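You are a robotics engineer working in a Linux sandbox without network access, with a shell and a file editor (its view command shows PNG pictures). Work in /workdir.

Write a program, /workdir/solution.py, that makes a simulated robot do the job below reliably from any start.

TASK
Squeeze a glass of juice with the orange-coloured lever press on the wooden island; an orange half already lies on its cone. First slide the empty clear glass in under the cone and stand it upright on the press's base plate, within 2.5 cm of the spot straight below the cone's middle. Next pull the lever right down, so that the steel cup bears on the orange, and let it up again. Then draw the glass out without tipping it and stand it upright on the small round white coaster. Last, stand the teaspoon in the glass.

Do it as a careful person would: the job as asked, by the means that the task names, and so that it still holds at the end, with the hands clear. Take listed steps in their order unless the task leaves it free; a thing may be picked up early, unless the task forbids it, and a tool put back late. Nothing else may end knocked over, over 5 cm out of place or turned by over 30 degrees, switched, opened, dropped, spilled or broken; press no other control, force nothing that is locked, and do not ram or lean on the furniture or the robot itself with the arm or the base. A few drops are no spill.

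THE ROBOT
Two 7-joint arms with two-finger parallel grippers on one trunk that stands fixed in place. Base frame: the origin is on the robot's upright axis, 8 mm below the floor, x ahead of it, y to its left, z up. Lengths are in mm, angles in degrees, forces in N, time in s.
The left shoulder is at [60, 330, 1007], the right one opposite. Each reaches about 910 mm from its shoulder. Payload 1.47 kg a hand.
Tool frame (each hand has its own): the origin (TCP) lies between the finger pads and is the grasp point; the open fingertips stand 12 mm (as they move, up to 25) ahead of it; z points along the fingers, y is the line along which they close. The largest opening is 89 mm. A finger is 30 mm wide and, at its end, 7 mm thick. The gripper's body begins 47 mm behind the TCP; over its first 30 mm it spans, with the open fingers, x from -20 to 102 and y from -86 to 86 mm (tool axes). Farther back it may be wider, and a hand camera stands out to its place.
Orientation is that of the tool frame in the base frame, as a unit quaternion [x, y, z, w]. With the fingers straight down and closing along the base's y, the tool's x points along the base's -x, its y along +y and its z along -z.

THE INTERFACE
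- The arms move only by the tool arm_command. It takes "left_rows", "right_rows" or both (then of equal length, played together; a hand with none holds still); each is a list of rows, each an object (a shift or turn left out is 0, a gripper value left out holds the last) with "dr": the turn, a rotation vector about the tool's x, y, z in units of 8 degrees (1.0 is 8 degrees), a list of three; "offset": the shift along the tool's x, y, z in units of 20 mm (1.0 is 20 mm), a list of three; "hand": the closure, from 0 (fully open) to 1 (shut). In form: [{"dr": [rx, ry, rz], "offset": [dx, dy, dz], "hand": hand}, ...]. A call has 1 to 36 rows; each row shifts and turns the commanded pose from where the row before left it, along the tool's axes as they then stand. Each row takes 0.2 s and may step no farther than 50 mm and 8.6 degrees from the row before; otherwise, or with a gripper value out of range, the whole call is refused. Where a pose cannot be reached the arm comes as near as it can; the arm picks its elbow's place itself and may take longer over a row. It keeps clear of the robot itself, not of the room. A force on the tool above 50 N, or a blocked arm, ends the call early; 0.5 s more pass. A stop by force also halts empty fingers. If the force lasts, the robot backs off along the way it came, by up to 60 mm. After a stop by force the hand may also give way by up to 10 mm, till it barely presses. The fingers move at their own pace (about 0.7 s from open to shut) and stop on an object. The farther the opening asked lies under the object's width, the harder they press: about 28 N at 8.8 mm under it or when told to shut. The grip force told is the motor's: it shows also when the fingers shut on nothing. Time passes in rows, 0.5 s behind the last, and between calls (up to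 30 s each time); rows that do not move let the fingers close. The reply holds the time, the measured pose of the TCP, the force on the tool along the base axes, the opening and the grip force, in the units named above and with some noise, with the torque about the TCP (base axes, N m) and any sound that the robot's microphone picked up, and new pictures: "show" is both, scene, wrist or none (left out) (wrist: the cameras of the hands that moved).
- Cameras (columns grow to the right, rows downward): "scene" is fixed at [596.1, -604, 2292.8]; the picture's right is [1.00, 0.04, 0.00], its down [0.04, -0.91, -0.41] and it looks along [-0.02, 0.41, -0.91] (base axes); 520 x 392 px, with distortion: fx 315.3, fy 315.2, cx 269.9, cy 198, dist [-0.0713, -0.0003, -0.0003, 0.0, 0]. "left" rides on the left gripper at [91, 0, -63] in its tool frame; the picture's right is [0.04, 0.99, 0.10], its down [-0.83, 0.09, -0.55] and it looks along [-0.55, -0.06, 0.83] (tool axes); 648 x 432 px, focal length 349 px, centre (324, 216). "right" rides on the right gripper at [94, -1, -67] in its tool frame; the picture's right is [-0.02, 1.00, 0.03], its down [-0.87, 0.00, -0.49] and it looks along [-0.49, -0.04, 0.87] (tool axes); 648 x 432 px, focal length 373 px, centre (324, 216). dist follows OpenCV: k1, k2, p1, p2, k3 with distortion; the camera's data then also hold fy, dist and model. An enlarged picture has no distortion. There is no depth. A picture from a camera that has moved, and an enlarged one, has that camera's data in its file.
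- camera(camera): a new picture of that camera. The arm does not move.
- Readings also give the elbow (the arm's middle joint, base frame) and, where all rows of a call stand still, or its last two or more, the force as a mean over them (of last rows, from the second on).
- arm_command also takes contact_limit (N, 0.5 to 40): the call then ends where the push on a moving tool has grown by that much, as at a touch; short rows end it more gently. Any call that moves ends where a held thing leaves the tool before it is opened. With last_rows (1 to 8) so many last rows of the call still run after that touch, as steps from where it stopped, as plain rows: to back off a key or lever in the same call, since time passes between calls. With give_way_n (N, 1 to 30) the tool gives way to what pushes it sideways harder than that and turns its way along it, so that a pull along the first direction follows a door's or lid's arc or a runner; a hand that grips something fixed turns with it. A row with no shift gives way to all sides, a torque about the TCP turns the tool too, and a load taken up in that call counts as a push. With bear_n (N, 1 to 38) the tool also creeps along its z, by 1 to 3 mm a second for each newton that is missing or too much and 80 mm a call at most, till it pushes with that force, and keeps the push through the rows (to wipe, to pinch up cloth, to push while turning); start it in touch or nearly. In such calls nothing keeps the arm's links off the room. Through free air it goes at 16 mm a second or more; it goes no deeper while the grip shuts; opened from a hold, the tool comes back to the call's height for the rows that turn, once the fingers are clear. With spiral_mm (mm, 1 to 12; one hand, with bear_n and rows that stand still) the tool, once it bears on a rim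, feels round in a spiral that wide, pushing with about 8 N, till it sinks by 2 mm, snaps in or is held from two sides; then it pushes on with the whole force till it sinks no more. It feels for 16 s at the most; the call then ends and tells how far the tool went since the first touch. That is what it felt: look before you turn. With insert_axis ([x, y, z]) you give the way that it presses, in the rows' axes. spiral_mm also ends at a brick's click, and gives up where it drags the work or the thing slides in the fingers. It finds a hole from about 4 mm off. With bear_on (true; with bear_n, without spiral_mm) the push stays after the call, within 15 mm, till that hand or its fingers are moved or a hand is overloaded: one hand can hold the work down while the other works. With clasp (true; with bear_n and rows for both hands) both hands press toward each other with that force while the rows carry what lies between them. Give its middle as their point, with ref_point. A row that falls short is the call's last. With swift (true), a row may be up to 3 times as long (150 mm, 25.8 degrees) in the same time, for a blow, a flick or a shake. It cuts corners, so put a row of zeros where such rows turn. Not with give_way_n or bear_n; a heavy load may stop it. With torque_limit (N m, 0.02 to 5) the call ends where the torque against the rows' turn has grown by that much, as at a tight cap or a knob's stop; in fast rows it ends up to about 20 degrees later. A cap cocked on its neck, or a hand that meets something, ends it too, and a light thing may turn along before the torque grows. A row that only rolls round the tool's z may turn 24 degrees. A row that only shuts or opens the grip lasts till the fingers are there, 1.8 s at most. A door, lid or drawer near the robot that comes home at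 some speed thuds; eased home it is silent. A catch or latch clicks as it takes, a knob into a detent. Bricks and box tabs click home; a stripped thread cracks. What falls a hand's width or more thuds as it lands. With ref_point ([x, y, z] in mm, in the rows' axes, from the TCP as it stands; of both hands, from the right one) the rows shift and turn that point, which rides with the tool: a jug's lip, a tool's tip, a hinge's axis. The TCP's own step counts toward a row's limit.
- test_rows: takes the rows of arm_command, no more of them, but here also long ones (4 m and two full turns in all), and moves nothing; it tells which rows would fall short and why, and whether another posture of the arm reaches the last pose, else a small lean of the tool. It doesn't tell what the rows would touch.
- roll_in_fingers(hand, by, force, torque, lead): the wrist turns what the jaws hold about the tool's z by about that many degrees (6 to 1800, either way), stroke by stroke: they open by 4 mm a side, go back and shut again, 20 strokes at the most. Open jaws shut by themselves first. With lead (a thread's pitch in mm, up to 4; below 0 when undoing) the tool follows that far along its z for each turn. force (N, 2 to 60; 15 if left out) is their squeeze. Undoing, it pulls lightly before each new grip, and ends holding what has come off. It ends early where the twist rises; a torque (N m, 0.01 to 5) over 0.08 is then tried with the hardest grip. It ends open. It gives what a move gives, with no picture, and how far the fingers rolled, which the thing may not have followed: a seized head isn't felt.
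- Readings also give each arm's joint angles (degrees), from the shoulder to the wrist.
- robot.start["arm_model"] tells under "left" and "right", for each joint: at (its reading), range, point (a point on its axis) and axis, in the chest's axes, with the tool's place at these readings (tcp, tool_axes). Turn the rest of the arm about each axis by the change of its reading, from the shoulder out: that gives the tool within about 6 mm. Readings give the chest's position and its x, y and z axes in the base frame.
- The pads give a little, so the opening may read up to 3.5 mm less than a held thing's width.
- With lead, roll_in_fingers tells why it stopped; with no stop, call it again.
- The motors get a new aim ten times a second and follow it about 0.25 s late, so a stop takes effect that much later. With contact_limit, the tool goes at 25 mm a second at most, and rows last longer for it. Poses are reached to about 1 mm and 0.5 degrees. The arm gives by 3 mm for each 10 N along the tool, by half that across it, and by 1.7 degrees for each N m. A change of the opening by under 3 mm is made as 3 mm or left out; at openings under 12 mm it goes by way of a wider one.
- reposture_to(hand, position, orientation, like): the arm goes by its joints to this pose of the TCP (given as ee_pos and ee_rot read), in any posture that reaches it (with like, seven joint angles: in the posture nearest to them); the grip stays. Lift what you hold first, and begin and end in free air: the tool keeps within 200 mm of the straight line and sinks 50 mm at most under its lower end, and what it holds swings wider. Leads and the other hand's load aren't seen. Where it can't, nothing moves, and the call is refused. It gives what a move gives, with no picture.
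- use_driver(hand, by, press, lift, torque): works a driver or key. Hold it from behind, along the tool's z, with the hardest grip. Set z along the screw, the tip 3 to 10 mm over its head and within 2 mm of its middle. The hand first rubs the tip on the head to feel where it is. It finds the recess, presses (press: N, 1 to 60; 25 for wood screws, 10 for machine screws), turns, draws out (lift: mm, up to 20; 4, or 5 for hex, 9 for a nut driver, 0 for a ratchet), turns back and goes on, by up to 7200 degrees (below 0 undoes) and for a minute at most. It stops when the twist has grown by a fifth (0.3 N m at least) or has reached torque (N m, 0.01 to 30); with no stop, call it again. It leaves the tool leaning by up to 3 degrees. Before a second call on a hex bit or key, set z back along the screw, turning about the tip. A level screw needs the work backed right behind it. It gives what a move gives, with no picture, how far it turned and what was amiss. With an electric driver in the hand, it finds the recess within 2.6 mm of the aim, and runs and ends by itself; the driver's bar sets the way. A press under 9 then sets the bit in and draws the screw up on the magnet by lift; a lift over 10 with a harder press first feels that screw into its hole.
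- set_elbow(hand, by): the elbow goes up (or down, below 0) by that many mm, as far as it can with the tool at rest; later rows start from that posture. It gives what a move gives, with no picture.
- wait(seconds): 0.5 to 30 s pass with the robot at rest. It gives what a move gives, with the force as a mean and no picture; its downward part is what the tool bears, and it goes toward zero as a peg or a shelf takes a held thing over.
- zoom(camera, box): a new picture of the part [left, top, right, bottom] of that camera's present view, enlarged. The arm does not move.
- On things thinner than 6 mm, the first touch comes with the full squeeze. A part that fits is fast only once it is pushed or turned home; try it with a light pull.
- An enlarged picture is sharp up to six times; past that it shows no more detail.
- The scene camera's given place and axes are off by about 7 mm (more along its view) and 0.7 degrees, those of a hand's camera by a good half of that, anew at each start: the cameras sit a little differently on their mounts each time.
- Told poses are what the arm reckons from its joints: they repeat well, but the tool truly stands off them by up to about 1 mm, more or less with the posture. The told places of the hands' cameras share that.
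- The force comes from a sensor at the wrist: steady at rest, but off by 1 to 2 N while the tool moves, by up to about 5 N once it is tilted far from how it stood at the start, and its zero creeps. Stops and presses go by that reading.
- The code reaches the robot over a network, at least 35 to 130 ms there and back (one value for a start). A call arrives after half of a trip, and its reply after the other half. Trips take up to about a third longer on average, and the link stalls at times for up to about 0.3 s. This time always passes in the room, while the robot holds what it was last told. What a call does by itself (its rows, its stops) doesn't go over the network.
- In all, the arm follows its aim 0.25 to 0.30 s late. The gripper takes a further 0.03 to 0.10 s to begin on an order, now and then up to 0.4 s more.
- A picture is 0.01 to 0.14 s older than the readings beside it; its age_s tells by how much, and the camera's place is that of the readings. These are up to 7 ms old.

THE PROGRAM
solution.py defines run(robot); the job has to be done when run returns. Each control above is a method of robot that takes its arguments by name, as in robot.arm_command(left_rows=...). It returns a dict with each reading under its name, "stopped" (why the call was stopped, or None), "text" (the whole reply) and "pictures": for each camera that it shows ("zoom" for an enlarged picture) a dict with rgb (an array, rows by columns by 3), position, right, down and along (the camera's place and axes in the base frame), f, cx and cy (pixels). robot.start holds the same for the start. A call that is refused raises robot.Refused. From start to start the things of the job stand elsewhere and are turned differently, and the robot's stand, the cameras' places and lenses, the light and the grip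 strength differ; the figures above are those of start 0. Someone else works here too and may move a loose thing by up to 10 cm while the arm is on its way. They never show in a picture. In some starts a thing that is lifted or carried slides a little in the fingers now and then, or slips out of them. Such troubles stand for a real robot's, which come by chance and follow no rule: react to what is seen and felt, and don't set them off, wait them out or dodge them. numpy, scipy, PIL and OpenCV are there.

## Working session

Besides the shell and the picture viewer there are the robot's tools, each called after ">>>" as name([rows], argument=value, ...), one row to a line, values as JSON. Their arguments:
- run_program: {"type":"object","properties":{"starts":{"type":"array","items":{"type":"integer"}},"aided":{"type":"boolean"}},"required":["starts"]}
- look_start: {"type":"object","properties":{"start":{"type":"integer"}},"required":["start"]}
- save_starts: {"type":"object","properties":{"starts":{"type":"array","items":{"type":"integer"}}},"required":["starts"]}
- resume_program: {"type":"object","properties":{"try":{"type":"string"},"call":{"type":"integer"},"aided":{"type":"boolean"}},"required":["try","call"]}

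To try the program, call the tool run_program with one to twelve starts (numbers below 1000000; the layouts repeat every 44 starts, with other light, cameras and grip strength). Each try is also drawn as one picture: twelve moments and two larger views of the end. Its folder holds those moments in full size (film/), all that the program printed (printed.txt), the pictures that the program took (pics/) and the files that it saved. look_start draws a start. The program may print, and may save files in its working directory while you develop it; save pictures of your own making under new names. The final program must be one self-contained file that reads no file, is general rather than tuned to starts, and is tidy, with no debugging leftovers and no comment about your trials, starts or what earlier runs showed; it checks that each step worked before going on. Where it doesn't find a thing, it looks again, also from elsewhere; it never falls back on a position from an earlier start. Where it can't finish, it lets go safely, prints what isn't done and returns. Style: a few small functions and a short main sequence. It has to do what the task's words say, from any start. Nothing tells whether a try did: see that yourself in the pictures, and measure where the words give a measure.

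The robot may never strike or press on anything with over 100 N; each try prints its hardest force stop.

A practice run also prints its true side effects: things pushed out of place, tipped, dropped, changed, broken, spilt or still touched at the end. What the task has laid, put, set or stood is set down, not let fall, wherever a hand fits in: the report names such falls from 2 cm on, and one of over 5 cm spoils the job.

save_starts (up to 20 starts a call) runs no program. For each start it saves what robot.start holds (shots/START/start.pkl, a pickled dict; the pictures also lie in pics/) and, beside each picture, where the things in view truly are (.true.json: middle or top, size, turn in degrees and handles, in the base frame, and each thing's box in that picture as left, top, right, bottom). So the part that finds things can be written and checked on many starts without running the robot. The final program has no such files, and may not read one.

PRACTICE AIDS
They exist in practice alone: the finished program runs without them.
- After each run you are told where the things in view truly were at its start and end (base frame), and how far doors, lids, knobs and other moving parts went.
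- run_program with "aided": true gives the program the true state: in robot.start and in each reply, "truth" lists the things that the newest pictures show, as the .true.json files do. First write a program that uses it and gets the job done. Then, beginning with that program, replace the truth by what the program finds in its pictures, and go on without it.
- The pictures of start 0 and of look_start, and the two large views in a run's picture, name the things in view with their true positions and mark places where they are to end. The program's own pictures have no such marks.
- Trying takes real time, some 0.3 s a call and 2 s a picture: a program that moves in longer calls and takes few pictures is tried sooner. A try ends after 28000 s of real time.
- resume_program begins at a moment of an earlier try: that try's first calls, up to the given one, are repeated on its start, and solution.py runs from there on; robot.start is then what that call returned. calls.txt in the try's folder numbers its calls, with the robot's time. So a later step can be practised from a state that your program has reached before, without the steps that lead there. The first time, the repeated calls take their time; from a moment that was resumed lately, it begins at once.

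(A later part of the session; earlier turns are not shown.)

```bash
cd /workdir && cp solution.py bak/solution_final_047.py && sed -n 420,830p solution.py
```

```text
    if not len(usable):
        return np.zeros(0), choices[:0], joints[:0]
    choices, joints = choices[which[usable]], joints[usable]
    legs, cost = motion(arm, choices)
    cost = cost + rehearse(cell, arm, joints, list(legs.values())) + norm(joints - arm.joints) / 200
    best = np.argsort(cost)[:min(20, np.isfinite(cost).sum())]
    return cost[best], choices[best], joints[best]


def best_way(cell, arm, motion, choices, goals, count):
    """The cheapest of many ways to one of these postures and on through its variant: cost, choices and poses."""
    which = np.resize(np.arange(len(goals)), count)
    start, goals = np.tile(arm.joints, (count, 1)), goals[which]
    detour = RNG.normal(0, 1, (count, 7)) * np.linspace(0, 60, count)[:, None]
    way = [(arm.tool(start + t * (goals - start) + 4 * t * (1 - t) * detour), {"margin": 12.0 * (t < 0.9)})
           for t in np.linspace(0, 1, 9)[1:]]
    legs, cost = motion(arm, choices[which])
    cost = cost + rehearse(cell, arm, start, way + list(legs.values()))
    best = np.argmin(cost)
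    return cost[best], choices[which[[best]]], [poses[best] for poses, _ in way]


def plan(cell, motion, arms=None):
    """The best Move that makes a motion, or None."""
    for count in (400, 1500):
        options = [(arm, *promising(cell, arm, motion, count)) for arm in arms or cell.arms]
        found, least = None, np.inf
        for arm, costs, choices, goals in sorted((o for o in options if len(o[1])), key=lambda o: o[1][0]):
            if costs[0] < least:
                cost, choice, way = best_way(cell, arm, motion, choices, goals, count // 2)
                if cost < least:
                    found, least = Move(cell, arm, motion, choice, way, []), cost
        if found:
            return found
    return None


def begin(cell, motions, purpose):
    """Plan the first of these motions that can be made and take the arm to its beginning."""
    for motion in motions:
        move = plan(cell, motion)
        if move:
            move.arm.go(*move.way, step=48)
            return move
    cell.hemmed_in = True
    raise Trouble("no arm can " + purpose)


@dataclass
class Move:
    """A planned motion, with the way to its beginning and the trail of poses that it has passed."""
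    cell: object
    arm: Arm
    motion: Callable
    choice: np.ndarray
    way: list
    trail: list

    @property
    def legs(self):
        return self.motion(self.arm, self.choice)[0]

    def pose(self, leg):
        return self.legs[leg][0][0]

    def go(self, *legs, **options):
        for leg in legs:
            self.trail.append(self.arm.aim)
            self.arm.go(self.pose(leg), **options)

    def adjust(self, first, settled=0):
        """Plan anew from this leg on, as things stand now; so many of the first choices can't change any more."""
        changes = np.linspace(0, 1, 200)[:, None] ** 2 * RNG.normal(size=(200, 8))
        changes[:, :settled] = 0
        choices = np.clip(self.choice + changes, -1, 1)
        legs, cost = self.motion(self.arm, choices)
        rest = list(legs.values())[list(legs).index(first):]
        cost = cost + rehearse(self.cell, self.arm, np.tile(self.arm.joints, (200, 1)), rest, 1.15 * TOO_NEAR)
        if not np.isfinite(cost).any():
            raise Trouble("the planned way is no longer open")
        self.choice = choices[[np.argmin(cost + 4 * np.sqrt(norm(changes)))]]


# ---------------------------------------------------------------- motions

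def over_the_edge(cell, *poses):
    """A cost for carrying something near or beyond the table's edge."""
    return sum(np.clip(1 - cell.depth(pose[..., :3, 3]) / 60, 0, 2) ** 2 for pose in poses)


def view_motion(cell, target, distance, heading=None):
    """Look down on a target with a hand's camera, past the press."""
    def motion(arm, u):
        toward = (heading_of(target - arm.shoulder) if heading is None else heading) + 110 * u[:, 0]
        dip = 48 + 14 * u[:, 1]
        axes, eye = pointing(toward, dip - CAMERA_DIP), target - distance * pointing(toward, dip)[..., 2]
        blocked = np.clip(1 - sight_gap(cell, target, eye) / 120, 0, 1)
        return {"view": (pose_of(eye - axes @ CAMERA_PLACE, axes), {"margin": 20.0})}, u[:, 1] ** 2 + 4 * blocked
    return motion


def park_motion(arm, u):
    return {"parked": (np.tile(arm.tool(arm.parked), (len(u), 1, 1)), {})}, 0.0


def touch_motion(spot):
    """Come straight down on a spot with the fingertips."""
    def motion(arm, u):
        touch = pose_of(spot + FINGER_TIP * UP, pointing(180 * u[:, 0], 90.0))
        return {"above": (shifted(touch, up=100), {}), "near": (shifted(touch, up=35), {}), "touch": (touch, {})}, 0.0
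    return motion


def glass_motion(cell, goal):
    """Take the glass from the side, carry it level and low to goal(), set it down and draw back."""
    def grip(foot, heading):
        return shifted(pose_of(foot + GRIP_HEIGHT * UP, pointing(heading, 3.0)), -GRIP_AHEAD)

    def carried(foot, heading):
        return grip(at_height(foot, cell.table + CARRY_HEIGHT), heading)

    def motion(arm, u):
        source, target = cell.glass, goal()
        first = heading_of(source - arm.shoulder) + 110 * u[:, 0]
        last = heading_of(target - arm.shoulder) + 110 * u[:, 1]
        from_cone, to_cone = apart(source, cell.spot) < 80, apart(target, cell.spot) < 80
        target = target - 5.0 * to_cone * pointing(last, 0.0)[..., 2]
        take, lifted = grip(source, first), carried(source, first)
        leave, over = grip(target, last), carried(target, last)
        out, entry = shifted(lifted, -80.0 * from_cone), shifted(over, -80.0 * to_cone)
        via = carried((out + entry)[:, :2, 3] / 2 + 170 * u[:, 2:4] ** 3, (first + last) / 2 + 30 * u[:, 4] ** 3)
        free, holding = {"skip": ["glass"]}, {"skip": ["glass"], "opening": 64.0, "load": 36.0}
        return {"standoff": (shifted(take, -130, 60), {}), "near": (shifted(take, -80, 5), {}),
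                "close": (shifted(take, -48), free), "take": (take, free), "lifted": (lifted, holding),
                "out": (out, holding), "via": (via, holding), "entry": (entry, holding), "over": (over, holding),
                "leave": (leave, free), "back": (shifted(leave, -75, 3), free),
                "clear": (shifted(leave, -130, 60), free)}, over_the_edge(cell, out, via, entry)
    return motion


def lever_hold(u, angle):
    """The tool's pose in the lever's frame. While the lever goes lightly, the hand may swivel on the round grip."""
    swivel = min(angle / LEVER_FREE, 1.0) * u[:, 4:6] ** 3
    around, rise = 90 + 130 * u[:, 0] + 100 * swivel[:, 0], np.clip(15 + 45 * u[:, 1] + 90 * swivel[:, 1], -30, 75)
    return pose_of((205 + 20 * u[:, 2:3]) * UP, pointing(around, -rise) @ turn(2, 180.0 * (u[:, 3] > 0.5)))


def lever_motion(cell):
    """Take the lever by its grip, lead it right down and up again, and draw back."""
    def motion(arm, u):
        angles, holding = np.linspace(0, LEVER_TRAVEL, 6), {"skip": ["lever"], "opening": 30.0}
        holds = np.array([lever_hold(u, angle) for angle in angles])
        arc = list(cell.press @ lever_frame(angles)[:, None] @ holds)
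        gap = to_rod(placed(holds, HAND_BALLS[:, :3]), 0 * UP, LEVER_LENGTH * UP) - HAND_BALLS[:, 3] - 13
        by_friction, slant = 1 - holds[-1, :, 1, 1] ** 2, holds[[0, -1], :, 2, 2]
        cost = 6 * by_friction + (slant ** 2).sum(axis=0) + 4 * norm(u[:, 4:6] ** 3) + 0.6 * (u[:, 2] - 0.8) ** 2
        legs = {"standoff": (shifted(arc[0], -90), {}), "take": (arc[0], {"skip": ["lever"]}),
                **{i: (pose, holding) for i, pose in enumerate(arc[1:] + arc[-2::-1])},
                "clear": (shifted(arc[0], -90), {"skip": ["lever"]})}
        return legs, np.where(gap.min(axis=(0, 2)) > 4, cost, np.inf)
    return motion


def pinch(tilt, flip):
    """The tool's pose in the frame of a point on the table, when the tilted fingertips pinch there."""
    axes = turn(1, 180.0 + tilt)
    corner = np.stack([-11.5 * np.clip(tilt / 12.0, -1, 1), 0 * tilt, FINGER_TIP - 3.5 + 0 * tilt], axis=-1)
    position = -rotated(axes, corner)
    position[..., 2] = 3.5 + 11.5 * np.abs(axes[..., 2, 0]) - (FINGER_TIP - 3.5) * axes[..., 2, 2]
    return pose_of(position, axes @ turn(2, 180.0 * flip))


def bumps(cell, hold, *poses):
    """An infinite cost where the spoon, held like this, meets something on the way through these poses."""
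    way = np.array([pose for a, b in zip(poses, poses[1:]) for pose in between(a, b, 60.0, 25.0)])
    swept = placed(way @ np.linalg.inv(hold), [[-55, 0, 0], [0, 0, 0], [55, 0, 0]])
    return np.where(room_distance(cell, swept).min(axis=(0, 2)) < 10, np.inf, 0)


def hindered(cell, pose):
    """An infinite cost where the hand, coming down to this pose, has met something other than the table before."""
    body = shifted(pose, HAND_BODY)[:, :3, 3]
    return sum(np.where(apart(body, place) < 25, np.inf, 0) for place in cell.not_table)


def spoon_motion(cell):
    """Pinch the end of the spoon's handle, turn the bowl down, lower it into the glass and draw back."""
    def motion(arm, u):
        tilt, lean, half = 12 * u[:, 0] ** 3, 18 * u[:, 2], cell.spoon_length / 2
        hold = pose_of([half - 13.0, 0, 0], np.eye(3)) @ pinch(tilt, u[:, 1] > 0)
        take, axes = cell.spoon @ hold, turn(2, 180 * u[:, 3]) @ turn(1, lean - 90.0)
        tip = cell.glass + GLASS_FLOOR * UP - at_height(40 * axes[..., 0] + 4 * axes[..., 2], 0.0)
        leave = pose_of(tip + half * axes[..., 0], axes) @ hold
        raised, over = shifted(take, up=110 + 45 * u[:, 7]), shifted(leave, up=105)
        spin = Rotation.from_matrix(transposed(raised[:, :3, :3]) @ over[:, :3, :3]).as_rotvec()
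        midway = raised[:, :3, :3] @ Rotation.from_rotvec(spin / 2).as_matrix()
        via = pose_of(at_height((raised + over)[:, :2, 3] / 2 + 100 * u[:, 4:6] ** 3, over[:, 2, 3]),
                      turn(2, 90 * u[:, 6] ** 3) @ midway)
        narrow, holding = {"opening": PINCH_OPENING}, {"opening": 12.0}
        inside = {"opening": 30.0, "skip": ["glass"]}
        legs = {"above": (shifted(take, up=90), {}), "near": (shifted(take, up=35), narrow),
                "take": (take, narrow), "raised": (raised, narrow), "via": (via, holding), "over": (over, holding),
                "leave": (leave, inside), "back": (shifted(leave, -80, 25), inside),
                "clear": (shifted(leave, -110, 70), inside)}
        cost = (tilt / 8) ** 2 + (lean / 25) ** 2 + 0.2 * u[:, 7] + over_the_edge(cell, via)
        return legs, cost + hindered(cell, take) + bumps(cell, hold, raised, via, over)
    return motion


def fetch_motion(cell, spot, opening):
    """Pinch the spoon's handle with a leaning hand, whose pads turn it into line, and lay it down on a spot."""
    def motion(arm, u):
        tilt, skew, along = 58 * u[:, 0], (1.5 * opening - 28) * u[:, 2], 18 + 30 * u[:, 3:4]
        hold, narrow = pose_of(along * [1, 0, 0], turn(2, skew)) @ pinch(tilt, u[:, 1] > 0), {"opening": opening}
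        take, leave = cell.spoon @ hold, pose_of(spot, cell.spoon[:3, :3] @ turn(2, 60 * u[:, 4] ** 3)) @ hold
        raised, over = shifted(take, up=18), shifted(leave, up=18)
        via = pose_of((raised + over)[:, :3, 3] / 2 + at_height(170 * u[:, 5:7] ** 3, 0.0), raised[:, :3, :3])
        legs = {"above": (shifted(take, -70, 30), {}), "near": (shifted(take, up=25), narrow),
                "take": (take, narrow), "raised": (raised, narrow), "via": (via, narrow), "over": (over, narrow),
                "leave": (leave, narrow), "clear": (shifted(leave, -40, 60), narrow)}
        cost = (tilt / 45) ** 2 + (skew / 15) ** 2 + u[:, 3] ** 2 + over_the_edge(cell, via)
        return legs, cost + hindered(cell, take) + bumps(cell, hold, raised, via, over)
    return motion


# ---------------------------------------------------------------- pictures

@dataclass
class Picture:
    """A picture with its camera."""
    rgb: np.ndarray
    eye: np.ndarray
    axes: np.ndarray
    f: float
    centre: np.ndarray

    @classmethod
    def of(cls, data):
        rgb, f, cx, cy = np.asarray(data["rgb"], np.float32), data["f"], data["cx"], data["cy"]
        if "dist" in data:
            rgb = cv2.undistort(rgb, np.array([[f, 0, cx], [0, f, cy], [0, 0, 1]]), np.array(data["dist"], float))
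        axes = np.column_stack([data["right"], data["down"], data["along"]])
        return cls(rgb, np.array(data["position"], float), axes, f, np.array([cx, cy]))

    @property
    def size(self):
        return np.array(self.rgb.shape[1::-1])

    def pixels(self, points):
        local = (np.asarray(points) - self.eye) @ self.axes
        return self.centre + self.f * local[..., :2] / np.maximum(local[..., 2:], 1.0)

    def shows(self, points):
        pixels = self.pixels(points)
        return ((pixels > 1) & (pixels < self.size - 2)).all(axis=-1)

    def read(self, points, image=None):
        """The colours, or another image's values, where these points appear; NaN outside the picture."""
        pixels = self.pixels(points).astype(np.float32)
        values = cv2.remap(self.rgb if image is None else image, pixels.reshape(len(pixels), -1, 2), None,
                           cv2.INTER_LINEAR, borderValue=(np.nan,) * 3)
        return values.reshape(pixels.shape[:-1] + (-1,))

    def from_above(self, middle, radius, pitch):
        """The level square round a point, as a camera in the same place sees it when it looks straight down."""
        points = raster(middle, radius, pitch)
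        smooth = cv2.GaussianBlur(self.rgb, (0, 0), 0.4 * pitch * self.f / norm(middle - self.eye))
        return Picture(self.read(points, smooth), self.eye, np.diag([1.0, 1.0, -1.0]),
                       (self.eye[2] - middle[2]) / pitch, (self.eye - points[0, 0])[:2] / pitch)

    @cached_property
    def edges(self):
        """Each pixel's edge against the strongest near by, times the cosine and sine of twice its direction."""
        light = cv2.GaussianBlur(np.log(self.rgb + 30), (0, 0), 0.7)
        light -= 0.5 * light.mean(axis=-1, keepdims=True)
        slopes = np.gradient(light, axis=0) - 1j * np.gradient(light, axis=1)
        field = np.nan_to_num((slopes ** 2).sum(axis=-1))
        field = cv2.GaussianBlur(np.dstack([field.real, field.imag, np.abs(field)]).astype(np.float32), (0, 0), 0.7)
        return field[..., :2] / (cv2.dilate(field[..., 2], np.ones((9, 9))) + 0.03 ** 2)[..., None]

    @cached_property
    def greyness(self):
        """How much greyer each pixel is than those round it, up to 1."""
        warmth = np.log((self.rgb[..., 0] + 10) / (self.rgb[..., 2] + 10))
        ground = cv2.medianBlur(np.clip(100 * np.nan_to_num(warmth), 0, 255).astype(np.uint8), 21) / 100
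        return np.nan_to_num(np.clip(5 * (ground - warmth) / (ground + 0.3) - 0.6, 0, 1))[..., None]

    def directions(self, strokes):
        """The cosine and sine of twice the direction in which short strokes appear."""
        run = np.diff(self.pixels(strokes), axis=-2)[..., 0, :]
        angle = 2 * np.arctan2(run[..., 1], run[..., 0])
        return np.stack([np.cos(angle), np.sin(angle)], axis=-1)

    def support(self, strokes):
        """How well these strokes lie on edges, up to 1."""
        edges = np.nan_to_num(self.read(strokes.mean(axis=-2), self.edges))
        return (edges * self.directions(strokes)).sum(axis=-1).mean(axis=-1)

    def matches(self, field, points, weights):
        """The weighted mean of a field at points round the picture's middle, when they are shifted to each pixel."""
        offsets = np.rint(self.pixels(points) - self.size // 2).astype(int)
        half = np.abs(offsets).max()
        kernel = np.zeros((2 * half + 1, 2 * half + 1, field.shape[2]), np.float32)
        np.add.at(kernel, tuple((offsets + half).T[::-1]), weights / len(points))
        return sum(cv2.filter2D(field[..., i], -1, kernel[..., i], borderType=cv2.BORDER_CONSTANT)
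                   for i in range(field.shape[2]))


def raster(middle, radius, pitch):
    steps = pitch * np.arange(-int(radius / pitch), int(radius / pitch) + 1)
    return middle + at_height(np.stack(np.meshgrid(steps, steps), axis=-1), 0.0)


# ---------------------------------------------------------------- finding things

@dataclass
class Kind:
    """How a thing looks: its outline seen from above, how far its side reaches down from that, and its colours."""
    name: str
    outline: np.ndarray
    side: float
    turns: bool
    likeness: Callable = None
    least_score: float = 0.0
    size_leeway: float = 0.09

    @property
    def extent(self):
        return norm(self.outline[:, :2]).max()

    @property
    def top(self):
        """The way up from the thing's place to its outline."""
        return self.outline[0, 2] * UP

    def shift(self, before, after):
        """How far the outline has moved at the most between two poses."""
        return norm(placed(after - before, self.outline)).max()

    def strokes(self, pose, size, eye):
        """The pieces of the silhouette that the thing shows to this eye."""
        corners = placed(pose, self.outline * np.asarray(size)[..., None, None])
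        following = np.roll(corners, -1, axis=-2)
        facing = np.cross(eye - corners, following - corners)[..., 2] > 0
        return np.stack([corners, following], axis=-2) - self.side * facing[..., None, None] * UP

    def chances(self, view, pose, size):
        """How well the thing fits a view from above, when shifted from its middle to each pixel."""
        strokes = self.strokes(pose, size, view.eye)
        fit = view.matches(view.edges, strokes.mean(axis=1), view.directions(strokes))
        if self is SPOON:
            weights = np.repeat([[1.0], [-1.0]], len(SPOON_INSIDE), axis=0)
            fit += view.matches(view.greyness, placed(pose, np.vstack([SPOON_INSIDE, SPOON_OUTSIDE])), weights)
        return fit


@dataclass
class Sighting:
    pose: np.ndarray
    size: float
    score: float

    @property
    def place(self):
        return self.pose[:3, 3]


def ring(radius, z, first=0.0, last=360.0, count=72):
    angles = np.radians(np.linspace(first, last, count, endpoint=False))
    return at_height(radius * np.column_stack([np.cos(angles), np.sin(angles)]), z)


def evenly(corners, count=120):
    """Points at equal steps round a closed line."""
    closed = np.vstack([corners, corners[:1]])
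    run = np.concatenate([[0], np.cumsum(norm(np.diff(closed, axis=0)))])
    return np.column_stack([np.interp(np.linspace(0, run[-1], count, endpoint=False), run, c) for c in closed.T])


def ramp(value, none, full):
    return float(np.nan_to_num(np.clip((value - none) / (full - none), 0, 1)))


def tints(view, pose, points):
    """The logarithms of the colours at those of these points of a thing that are in view."""
    light = np.log(view.read(placed(pose, points)) + 10)
    seen = np.isfinite(light).all(axis=-1)
    return light[seen] if seen.any() else np.zeros((1, 3))


def warmer(view, pose, points, others):
    """How much warmer in colour points of a thing are than as many others, from -1 to 1."""
    red, _, blue = np.log(view.read(placed(pose, np.stack([points, others]))) + 10).T
    return np.nan_to_num(np.clip(2 * (red - blue) @ [1, -1], -1, 1)).mean()


def like_press(view, pose, size):
    """A bright red plate with a column at its back, an orange in a grey tray above it and a black grip high up."""
    plate = tints(view, pose, np.vstack([PRESS.outline * [k, k, 1] for k in (0.3, 0.6, 0.9)]))
    wood = tints(view, pose, PRESS.outline * [1.35, 1.25, 0])
    red = ramp(np.percentile(plate[:, 0] - plate[:, 1], 95), 0.15, 0.5)
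    bright = ramp(np.median(plate[:, 0]) - np.percentile(wood[:, 0], 70), -0.7, -0.3)

    press = pose @ PLATE_TO_PRESS
    column = placed(press, np.linspace([0, PIVOT[1], 25], [0, PIVOT[1], 330], 20))
    across = np.cross(UP, column - view.eye)
    sides = [column + radius * across / norm(across)[:, None] for radius in (-COLUMN_RADIUS, COLUMN_RADIUS)]
    column_strokes = np.vstack([np.stack([side[:-1], side[1:]], axis=1) for side in sides])
    upright, tray = (view.support(strokes + raster(np.zeros(3), 4, 2).reshape(-1, 1, 1, 3)).max()
                     for strokes in (column_strokes, TRAY.strokes(press, 1.0, view.eye)))
    grey = sum(warmer(view, press, warm, ring(53, 171.0)) for warm in (ring(24, 185.0), ring(72, 171.0)))
```

```bash
cd /workdir && sed -n 830,1230p solution.py
```

```text
    grey = sum(warmer(view, press, warm, ring(53, 171.0)) for warm in (ring(24, 185.0), ring(72, 171.0)))
    grip = np.log(view.read(placed(press @ lever_frame(0), np.linspace(170 * UP, 240 * UP, 8))) + 10)
    black = ramp(np.median(plate[:, 0]) - np.median(grip.max(axis=1)), 0.4, 1.2)
    return red * bright * (0.3 + upright + 0.5 * (tray + grey) + 0.3 * black)


def like_glass(view, pose, size):
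    """A thin dark rim with much the same colours on both sides."""
    rings = [placed(pose, size * ring(GLASS_RADIUS + r, GLASS_HEIGHT)) for r in np.arange(-4, 4.1, 0.5)]
    colours = np.log(view.read(np.array(rings)) + 10)
    light = colours.mean(axis=-1)
    depth = np.minimum(light[:5].max(axis=0), light[-5:].max(axis=0)) - light[5:-5].min(axis=0)
    clear = np.mean(norm(colours[0] - colours[-1]) < 0.7)
    return ramp(np.mean(np.clip(np.nan_to_num(depth), 0, 0.5)), 0.05, 0.35) * ramp(clear, -0.15, 0.5)


def like_coaster(view, pose, size):
    """Flat white with a few dark specks, on something darker."""
    inside = tints(view, pose, np.vstack([ring(r, COASTER_TOP, count=3 * r) for r in range(3, 42, 3)]))
    outside, white = tints(view, pose, ring(64, 0.0)), np.median(inside, axis=0)
    plain = np.mean(norm(inside - white) < 0.12)
    return ramp(white[2] - np.median(outside[:, 2]), 0.05, 0.2) * ramp(np.ptp(white), 0.5, 0.3) * ramp(plain, 0.4, 0.7)


def like_laden_coaster(view, pose, size):
    """White round much of its edge, on something darker."""
    edge = tints(view, pose, size * np.vstack([ring(r, COASTER_TOP) for r in (38, 41, 44)]))
    outside, white = tints(view, pose, ring(64, 0.0)), np.median(edge[edge[:, 2] >= np.median(edge[:, 2])], axis=0)
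    return ramp(white[2] - np.median(outside[:, 2]), 0.05, 0.2) * ramp(np.ptp(white), 0.5, 0.3)


def like_spoon(view, pose, size):
    """Grey on plain wood, with a round bowl."""
    metal, around = tints(view, pose, size * SPOON_INSIDE), tints(view, pose, size * SPOON_OUTSIDE * [1.05, 1.3, 1])
    wood = np.median(around, axis=0)
    grey = ramp(wood[0] - wood[2] - np.median(metal[:, 0] - metal[:, 2]), 0.0, 0.12)
    plain = ramp(np.mean(norm(around - wood) < 0.4), 0.3, 0.6)
    bowl = max(view.support(SPOON.strokes(pose, size, view.eye)[:36]), 0)
    return grey * plain * (0.5 + 1.5 * bowl)


PLATE_TO_PRESS = pose_of(at_height(-PLATE_MIDDLE, 0.0), np.eye(3))
PRESS = Kind("press", evenly(np.vstack([
    ring(PLATE_CORNER - 1.5, PLATE_TOP - 1, 90 * i, 90 * i + 100, 10) + at_height(corner, 0.0)
    for i, corner in enumerate((PLATE_HALF - PLATE_CORNER) * [[1, 1], [-1, 1], [-1, -1], [1, -1]])])),
    10.0, True, like_press, 0.28, 0.025)
TRAY = Kind("tray", ring(59, 171.0), 8.0, False)
GLASS = Kind("glass", ring(GLASS_RADIUS, GLASS_HEIGHT), 0.0, False, like_glass, 0.3)
COASTER = Kind("coaster", ring(50, COASTER_TOP), 2.0, False, like_coaster, 0.4)
LADEN_COASTER = replace(COASTER, likeness=like_laden_coaster, least_score=0.3)
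SPOON = Kind("spoon", evenly(np.vstack([ring(np.array([19, 11.7]), 7.0, 18, 351, 37) - [41, 0, 0],
                                        [[58, -7, 5], [60, -5, 5], [60, 5, 5], [58, 7, 5]]])),
             1.5, True, like_spoon, 0.36)
SPOON_INSIDE = evenly(np.array([[-57, 0, 7], [-42, -9, 7], [-22, -1, 6], [57, -4, 5],
                                [57, 4, 5], [-22, 1, 6], [-42, 9, 7]]))
SPOON_OUTSIDE = evenly(np.array([[-68, -10, 0], [-42, -20, 0], [-12, -11, 0], [68, -13, 0],
                                 [68, 13, 0], [-12, 11, 0], [-42, 20, 0], [-68, 10, 0]]))


def climb(merit, guess, spread, count=60, rounds=8):
    """The values near a guess with the greatest merit, found by ever narrower chance samples, and that merit."""
    for shrink in 0.75 ** np.arange(rounds):
        samples = guess + shrink * np.multiply(spread, RNG.normal(size=(count, len(guess))))
        merits = merit(samples)
        guess = samples[np.argsort(merits)[-5:]].mean(axis=0)
    return guess, merits.max()


def camera_error(picture, tool):
    """How far a hand's camera sits from its told place, in the tool's axes, judged by the open fingers."""
    light = np.sqrt(np.minimum(picture.rgb.max(axis=-1) / 150, 1))
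    edge = np.vstack([np.linspace(a, b, 8) * [1, side, 1] for side in (1, -1) for a, b, _ in FINGER_EDGES])
    outward = np.vstack([np.tile(out, (8, 1)) * [1, side, 1] for side in (1, -1) for _, _, out in FINGER_EDGES])

    def contrast(errors):
        steps = [picture.read(placed(tool, edge + gap * outward - errors[:, None]), light)
                 - picture.read(placed(tool, edge - gap * outward - errors[:, None]), light) for gap in (0.4, 1, 2.5)]
        return np.nan_to_num(steps).mean(axis=(0, 2, 3)) - (norm(errors) / 100) ** 2
    return climb(contrast, np.zeros(3), 4.0, 400, 14)


def top_view(picture, kind, near, radius, detail):
    """The view from above, at the height of a thing's outline, with up to so many pixels to its extent."""
    pitch = max(0.8 * norm(near - picture.eye) / picture.f, kind.extent / detail)
    return picture.from_above(near + kind.top, radius + 1.3 * kind.extent, pitch), pitch


def settle(picture, kind, guess):
    """The sighting near a guess (x, y, z, heading, size) at which the outline fits best."""
    def fit(samples):
        strokes = kind.strokes(pose_of(samples[:, :3], turn(2, samples[:, 3])), samples[:, 4], view.eye)
        return view.support(strokes) * np.clip(2 - np.abs(samples[:, 4] - 1) / kind.size_leeway, 0, 1)

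    for detail in (25, 60):
        view, pitch = top_view(picture, kind, guess[:3], 10.0, detail)
        spread = [pitch, pitch, 0, 60 * kind.turns / detail, 11 * kind.size_leeway / detail]
        guess, score = climb(fit, guess, spread, 50, 7)
    pose = pose_of(guess[:3], turn(2, guess[3]))
    return Sighting(pose, guess[4], score * kind.likeness(picture, pose, guess[4]))


def sightings(picture, kind, near, radius, heading=None, count=6, where=lambda places: True):
    """The best matches of a kind of thing that stands at the height of a point and within radius of it."""
    view, pitch = top_view(picture, kind, near, radius, 25)
    if kind.turns:
        shapes = [(h, 1.0) for h in (range(0, 360, 5) if heading is None else heading + np.arange(-30, 31, 5))]
    else:
        shapes = [(0.0, size) for size in (0.95, 1.0, 1.05)]
    maps = np.array([kind.chances(view, pose_of(near, turn(2, h)), size) for h, size in shapes])
    places = raster(near, radius + 1.3 * kind.extent, pitch)
    best, found = np.where((norm(places - near) < radius) & where(places), maps.max(axis=0), 0), []
    for _ in range(count):
        row, column = np.unravel_index(np.argmax(best), best.shape)
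        if best[row, column] < 0.15:
            break
        h, size = shapes[np.argmax(maps[:, row, column])]
        flips = (0, 180) if kind.turns and heading is None else (0,)
        found += [settle(picture, kind, np.array([*places[row, column], h + flip, size])) for flip in flips]
        best[norm(places - places[row, column]) < (0.6 * kind.extent if heading is None else 9)] = 0
    return found


def best_sighting(picture, kind, near, radius, heading=None, trust=1.0):
    """The best match near a point if it is good enough, else None. One right at the point counts trust times."""
    def merit(sighting):
        return sighting.score * (1 + (trust - 1) * ramp(apart(sighting.place, near), 10, 4))

    unmoved = settle(picture, kind, np.array([*near, heading or 0.0, 1.0]))
    best = max([unmoved] + sightings(picture, kind, near, radius, heading), key=merit)
    return best if merit(best) > kind.least_score else None


def hangs_low(picture, tool, width):
    """Whether the dark line of the rim shows a held glass of this width well below its place in the fingers."""
    light = np.log(cv2.GaussianBlur(picture.rgb.max(axis=-1), (0, 0), 1) + 20)
    lines = np.minimum(2 * cv2.morphologyEx(light, cv2.MORPH_BLACKHAT, np.ones((21, 21))), 1)
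    foot = pose_of(shifted(tool, GRIP_AHEAD, -GRIP_HEIGHT)[:3, 3], turn(2, heading_of(tool[:3, 2])))
    far_rim = ring(GLASS_RADIUS + 1, GLASS_HEIGHT, -70, 72) * width / 2 / GLASS_RADIUS
    shifts = np.mgrid[-6:7, -2:3, -40:7].reshape(3, -1).T
    fits = np.nan_to_num(picture.read(placed(foot, far_rim + shifts[:, None]), lines)).mean(axis=(1, 2))
    return fits.max() > fits[shifts[:, 2] >= -8].max() + 0.25


def spoon_in_juice(picture, glass):
    """Whether something grey breaks the orange surface of the juice."""
    points = raster(glass + JUICE_LEVEL * UP, 22, 1.0)
    red, _, blue = np.moveaxis(picture.read(points), -1, 0)
    warmth, inside = (red - blue) / (red + blue + 20), apart(points, glass) < 21
    return ndimage.binary_opening(inside & (warmth < 0.6 * np.percentile(warmth[inside], 75))).sum() > 90


def before_press(press):
    """Points on the table round the press's front."""
    return placed(press, np.vstack([ring(r, 0.0, 200, 400, 40) for r in (160, 200, 240, 280)]))


def bare_wood(view, on_wood):
    """Where a view from above is smooth and of the colour that most of these points have."""
    tint = cv2.GaussianBlur(np.log(view.rgb + 0.3 * view.rgb.mean(axis=-1, keepdims=True) + 10), (0, 0), 0.7)
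    samples = view.read(on_wood, tint)
    wood = samples[np.argmax((norm(samples[:, None] - samples) < 0.12).sum(axis=1))]
    light, contrast = (tint - wood).mean(axis=-1), cv2.morphologyEx(tint, cv2.MORPH_GRADIENT, np.ones((4, 4)))
    hue, leeway = tint - wood - light[..., None], 0.1 + 0.3 * (wood[0] - wood[2])
    bare = (norm(hue) < leeway) & (light > -0.9)
    bare &= (contrast < 0.13 + 2 * np.nanmedian(contrast[bare], axis=0)).all(axis=-1)
    nearby = cv2.GaussianBlur(np.dstack([np.nan_to_num(hue), bare]) * bare[..., None], (0, 0), 14)
    return bare & (norm(hue - nearby[..., :3] / (nearby[..., 3:] + 1e-6)) < 0.35 * leeway)


def table_edge(view, places, press):
    """A pose on the table's near edge, x inward: the longest line between robot and press with wood behind it."""
    off_deck = (np.abs(seen_at(view.eye, places, DECK_CORNER[2])) > DECK_CORNER + 40).any(axis=-1)
    strong = (norm(view.edges) > 0.3) & (norm(places - press[:3, 3]) < 1000) & off_deck
    points, edges, lines = places[strong], view.edges[strong], []
    wood = bare_wood(view, before_press(press)).astype(float)
    for heading in np.arange(-75, 75, 0.5):
        inward, depths = turn(2, heading)[:, 0], np.arange(180, 900, 8)
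        behind = sum(ndimage.map_coordinates(wood, view.pixels(points + depth * inward).T[::-1], order=0)
                     for depth in (25, 50, 90))
        votes, _ = np.histogram(points @ inward, depths, weights=-behind * (edges @ turn(2, 2 * heading)[:2, 0]))
        votes[(depths[1:] < DECK_CORNER @ np.abs(inward)) | (depths[1:] > press[:3, 3] @ inward - 70)] = 0
        lines.append((votes.max(), heading, depths[np.argmax(votes)] + 4))
    _, heading, depth = max(lines)
    return pose_of(depth * turn(2, heading)[:, 0], turn(2, heading))


# ---------------------------------------------------------------- the workplace

class Cell:
    """The robot and what it knows of the table and the things on it."""

    def __init__(self, robot):
        self.robot, readings = robot, dict(robot.start)
        self.arms = [Arm(robot, name, readings) for name in ("left", "right")]
        self.scene, self.scene_errors, self.close_ups = Picture.of(readings["pictures"]["scene"]), {}, []
        self.table, self.measured = USUAL_TABLE_HEIGHT, set()
        self.press = self.edge = self.clutter = self.glass = self.coaster = self.spoon = self.spoon_length = None
        self.blind_spot, self.second_looks, self.not_table = None, [], []
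        self.hemmed_in = self.squeezed = self.spoon_taken = self.spoon_in_glass = False

    @property
    def spot(self):
        """The spot on the press's plate below the cone."""
        return self.press[:3, 3] + PLATE_TOP * UP

    @property
    def places(self):
        """The places on the table that the maps are made of."""
        return raster(self.table * UP, MAP_RADIUS, MAP_PITCH)

    def shoulder_near(self, point):
        return min((arm.shoulder for arm in self.arms), key=lambda shoulder: apart(shoulder, point))

    def depth(self, points):
        """How far points lie behind the table's near edge."""
        return (points - self.edge[:3, 3]) @ self.edge[:3, 0]

    def to_plate(self, points):
        return to_plate(((points - self.spot) @ self.press[:3, :3])[..., :2])

    def to_clutter(self, points):
        """How far points are, seen from above, from the things that have no part in the job."""
        if self.clutter is None:
            return np.zeros(points.shape[:-1])
        cells = np.clip((points[..., :2] + MAP_RADIUS) / MAP_PITCH + 0.5, 0, len(self.clutter) - 1).astype(int)
        return self.clutter[cells[..., 1], cells[..., 0]]

    def to_spoon(self, points):
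        return to_rod(points, *placed(self.spoon, [[-55, 0, 0], [55, 0, 0]])) - 12

    def ground(self, point):
        """Where a thing would stand below this point: on the plate, the coaster or the table."""
        on_coaster = self.coaster is not None and apart(point, self.coaster) < 50
        return at_height(point, self.table + (PLATE_TOP if self.to_plate(point) < 0 else COASTER_TOP * on_coaster))

    def is_level(self, point):
        """Whether the glass would stand squarely below this point."""
        foot = at_height(point, self.table)
        edges = [self.to_plate(foot), apart(foot, self.coaster) - COASTER.extent, self.to_spoon(foot)]
        return np.abs(edges).min() > 35 and self.depth(foot) > 50

    def open_table(self, middle, radius, pitch, room):
        """The spots on the table round a point that have this much room round them."""
        spots = raster(at_height(middle, self.table), radius, pitch).reshape(-1, 3)
        gaps = [self.to_clutter(spots), self.to_plate(spots), self.to_spoon(spots),
                apart(spots, self.glass) - 35, apart(spots, self.coaster) - 52]
        gaps += [apart(spots, place) - 100 for place in self.not_table]
        return spots[(np.min(gaps, axis=0) > room) & (self.depth(spots) > 85)]

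    def free_spots(self, wish, room, count=5):
        """Some spots with this much room round them, those nearest to the wished one first."""
        spots, chosen = self.open_table(wish, 500, 15.0, room), []
        while len(spots) and len(chosen) < count:
            chosen.append(spots[np.argmin(apart(spots, wish))])
            spots = spots[apart(spots, chosen[-1]) > 60]
        return chosen

    def hand_picture(self, arm):
        picture = Picture.of(self.robot.camera(camera=arm.name)["pictures"][arm.name])
        return replace(picture, eye=picture.eye + arm.pose[:3, :3] @ arm.camera_error)

    def go_and_look(self, target, distance, heading=None):
        """A picture of a place from a hand that goes there, or None where no hand gets a view of it."""
        for farther in (0, 100, 250):
            move = plan(self, view_motion(self, target, distance + farther, heading))
            if move:
                move.arm.go(*move.way, step=48)
                return self.hand_picture(move.arm)
        return None

    def from_hand(self, kind, near, radius=MOVED, heading=None):
        """Look for a thing near a point with a hand's camera, best along a heading, and park again."""
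        picture = self.go_and_look(near + 20 * UP, kind.extent + 1.85 * radius, heading)
        self.park()
        return picture and best_sighting(picture, kind, near, radius)

    def scene_error(self, point):
        """The shift of the scene camera that puts it right at the measured place nearest to this point."""
        known = self.scene_errors.values()
        return min(known, key=lambda pair: apart(pair[0], point))[1] if known else np.zeros(3)

    def close_up(self, middle, radius, height=90.0):
        """An enlarged scene picture of the surroundings of a point; the whole picture if the point is outside."""
        pixels = self.scene.pixels(middle + np.vstack([ring(radius, 0.0), ring(radius, height)]))
        box = np.clip([pixels.min(axis=0) - 5, pixels.max(axis=0) + 5], 0, self.scene.size).astype(int)
        if (box[1] - box[0]).min() < 20:
            return self.scene
        picture = Picture.of(self.robot.zoom(camera="scene", box=box.ravel().tolist())["pictures"]["zoom"])
        return replace(picture, eye=picture.eye + self.scene_error(middle))

    def from_scene(self, kind, near, radius=MOVED, heading=None, trust=1.0):
        """Look for a thing near a point in an enlarged scene picture; what the press would hide doesn't count."""
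        height = PRESS_HEIGHT if kind is PRESS else 90.0
        found = best_sighting(self.close_up(near, radius + kind.extent, height), kind, near, radius, heading, trust)
        return None if found and kind is not PRESS and self.behind_press(found.place + kind.top) else found

    def behind_press(self, point):
        return sight_gap(self, point, self.scene.eye) < 5

    def confirmed(self, kind, candidates):
        """The best of the most promising candidates at a closer look, or None."""
        found, tried = [], []
        for candidate in sorted(candidates, key=lambda sighting: -sighting.score):
            if candidate.score > 0.12 and len(tried) < 3 and all(apart(candidate.place, p) > 60 for p in tried):
                tried.append(candidate.place)
                found.append(self.from_scene(kind, candidate.place, 50.0))
        return max(filter(None, found), key=lambda sighting: sighting.score, default=None)

    def patches(self):
        """The middles of patches that cover the table within reach."""
        middles = placed(self.edge, [[x, y, self.table] for x in (130, 370) for y in range(-960, 961, 240)])
        return [m for m in middles if apart(m, self.shoulder_near(m)) < 950]

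    def scan(self, kind):
        """Look for a thing all over the table with the scene camera."""
        self.close_ups = self.close_ups or [(middle, self.close_up(middle, 220.0)) for middle in self.patches()]
        return self.confirmed(kind, [sighting for middle, picture in self.close_ups for sighting in
                                     sightings(picture, kind, middle, 175.0, where=lambda p: self.depth(p) > 5)])

    def find_again(self, kind, near):
        """Look for a thing round where it was, from the scene or else from a hand."""
        return near is not None and (self.from_scene(kind, near) or self.from_hand(kind, near))

    def search(self, kind, near):
        """Find a thing where it was, or anywhere from the scene, or from the hands, beginning behind the press."""
        shadow = seen_at(self.scene.eye, self.spot + 230 * UP, self.table)
        found = self.find_again(kind, near) or self.scan(kind)
        for middle in sorted([shadow] + self.patches(), key=lambda m: apart(m, shadow)):
            found = found or self.from_hand(kind, middle, 210.0)
        if not found:
            raise Trouble(f"the {kind.name} is nowhere to be seen")
        return found

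    def place_press(self, sighting):
        self.press = sighting.pose @ PLATE_TO_PRESS

    def watch_press(self):
        """See whether the press still stands where it did, and follow it if it doesn't."""
        known = self.press @ np.linalg.inv(PLATE_TO_PRESS)
        found = self.from_scene(PRESS, known[:3, 3], heading=heading_of(known[:3, 0]), trust=1.5)
        if found and PRESS.shift(known, found.pose) > 22:
            self.place_press(found)
            self.measured.discard("press")

    def watch_coaster(self):
        found = self.from_scene(COASTER, at_height(self.coaster, self.table))
        if found:
            self.coaster = found.place + COASTER.top

    def renew_scene(self):
        """Park the arms and take a new scene picture."""
        self.park()
        scene = Picture.of(self.robot.camera(camera="scene")["pictures"]["scene"])
        self.scene = replace(scene, eye=scene.eye + self.scene_error(0 * UP if self.press is None else self.spot))
        self.close_ups = []

    def find_press(self):
        """Find the press in the scene picture, or in a new one without the arms, or else from the hands."""
        def in_scene():
            return self.confirmed(PRESS, sightings(self.scene, PRESS, at_height([600, 0], self.table), 800.0, count=25))

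        found = in_scene()
        if not found:
            self.renew_scene()
            found = in_scene()
        for y in (-300, 300):
            found = found or self.from_hand(PRESS, at_height([600, y], self.table), 400.0)
        if not found:
            raise Trouble("the press is nowhere to be seen")
        self.place_press(found)

    def find_glass(self):
        """Under the cone the tray hides the glass, so there it is enough that it doesn't show beside it."""
        hidden = self.glass is not None and apart(self.glass, self.spot) < 70
        found = self.from_scene(GLASS, self.glass) if hidden else self.search(GLASS, self.glass)
        if found and (not hidden or apart(found.place, self.glass) > 15):
            self.glass = self.ground(found.place)

    def find_coaster(self):
        near = None if self.coaster is None else at_height(self.coaster, self.table)
        laden = near is not None and apart(near, self.glass) < 100 and self.find_again(LADEN_COASTER, near)
        self.coaster = (laden or self.search(COASTER, near)).place + COASTER.top

    def spoon_shows_in_glass(self):
        if not self.behind_press(self.glass + JUICE_LEVEL * UP):
            if spoon_in_juice(self.close_up(self.glass, MOVED), self.glass):
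                return True
            if not self.spoon_in_glass:
                return False
        picture = self.go_and_look(self.glass + JUICE_LEVEL * UP, 300.0)
        self.park()
        return bool(picture) and spoon_in_juice(picture, self.glass)

    def find_spoon(self):
        """The spoon is in the glass if it shows there, and either was put there or, once taken, lies nowhere else."""
        shows = self.spoon_taken and self.spoon_shows_in_glass()
        self.spoon_in_glass = shows and (self.spoon_in_glass or not self.scan(SPOON))
        if not self.spoon_in_glass:
            self.place_spoon(self.search(SPOON, None if self.spoon is None else self.ground(self.spoon[:3, 3])))

    def park(self):
```

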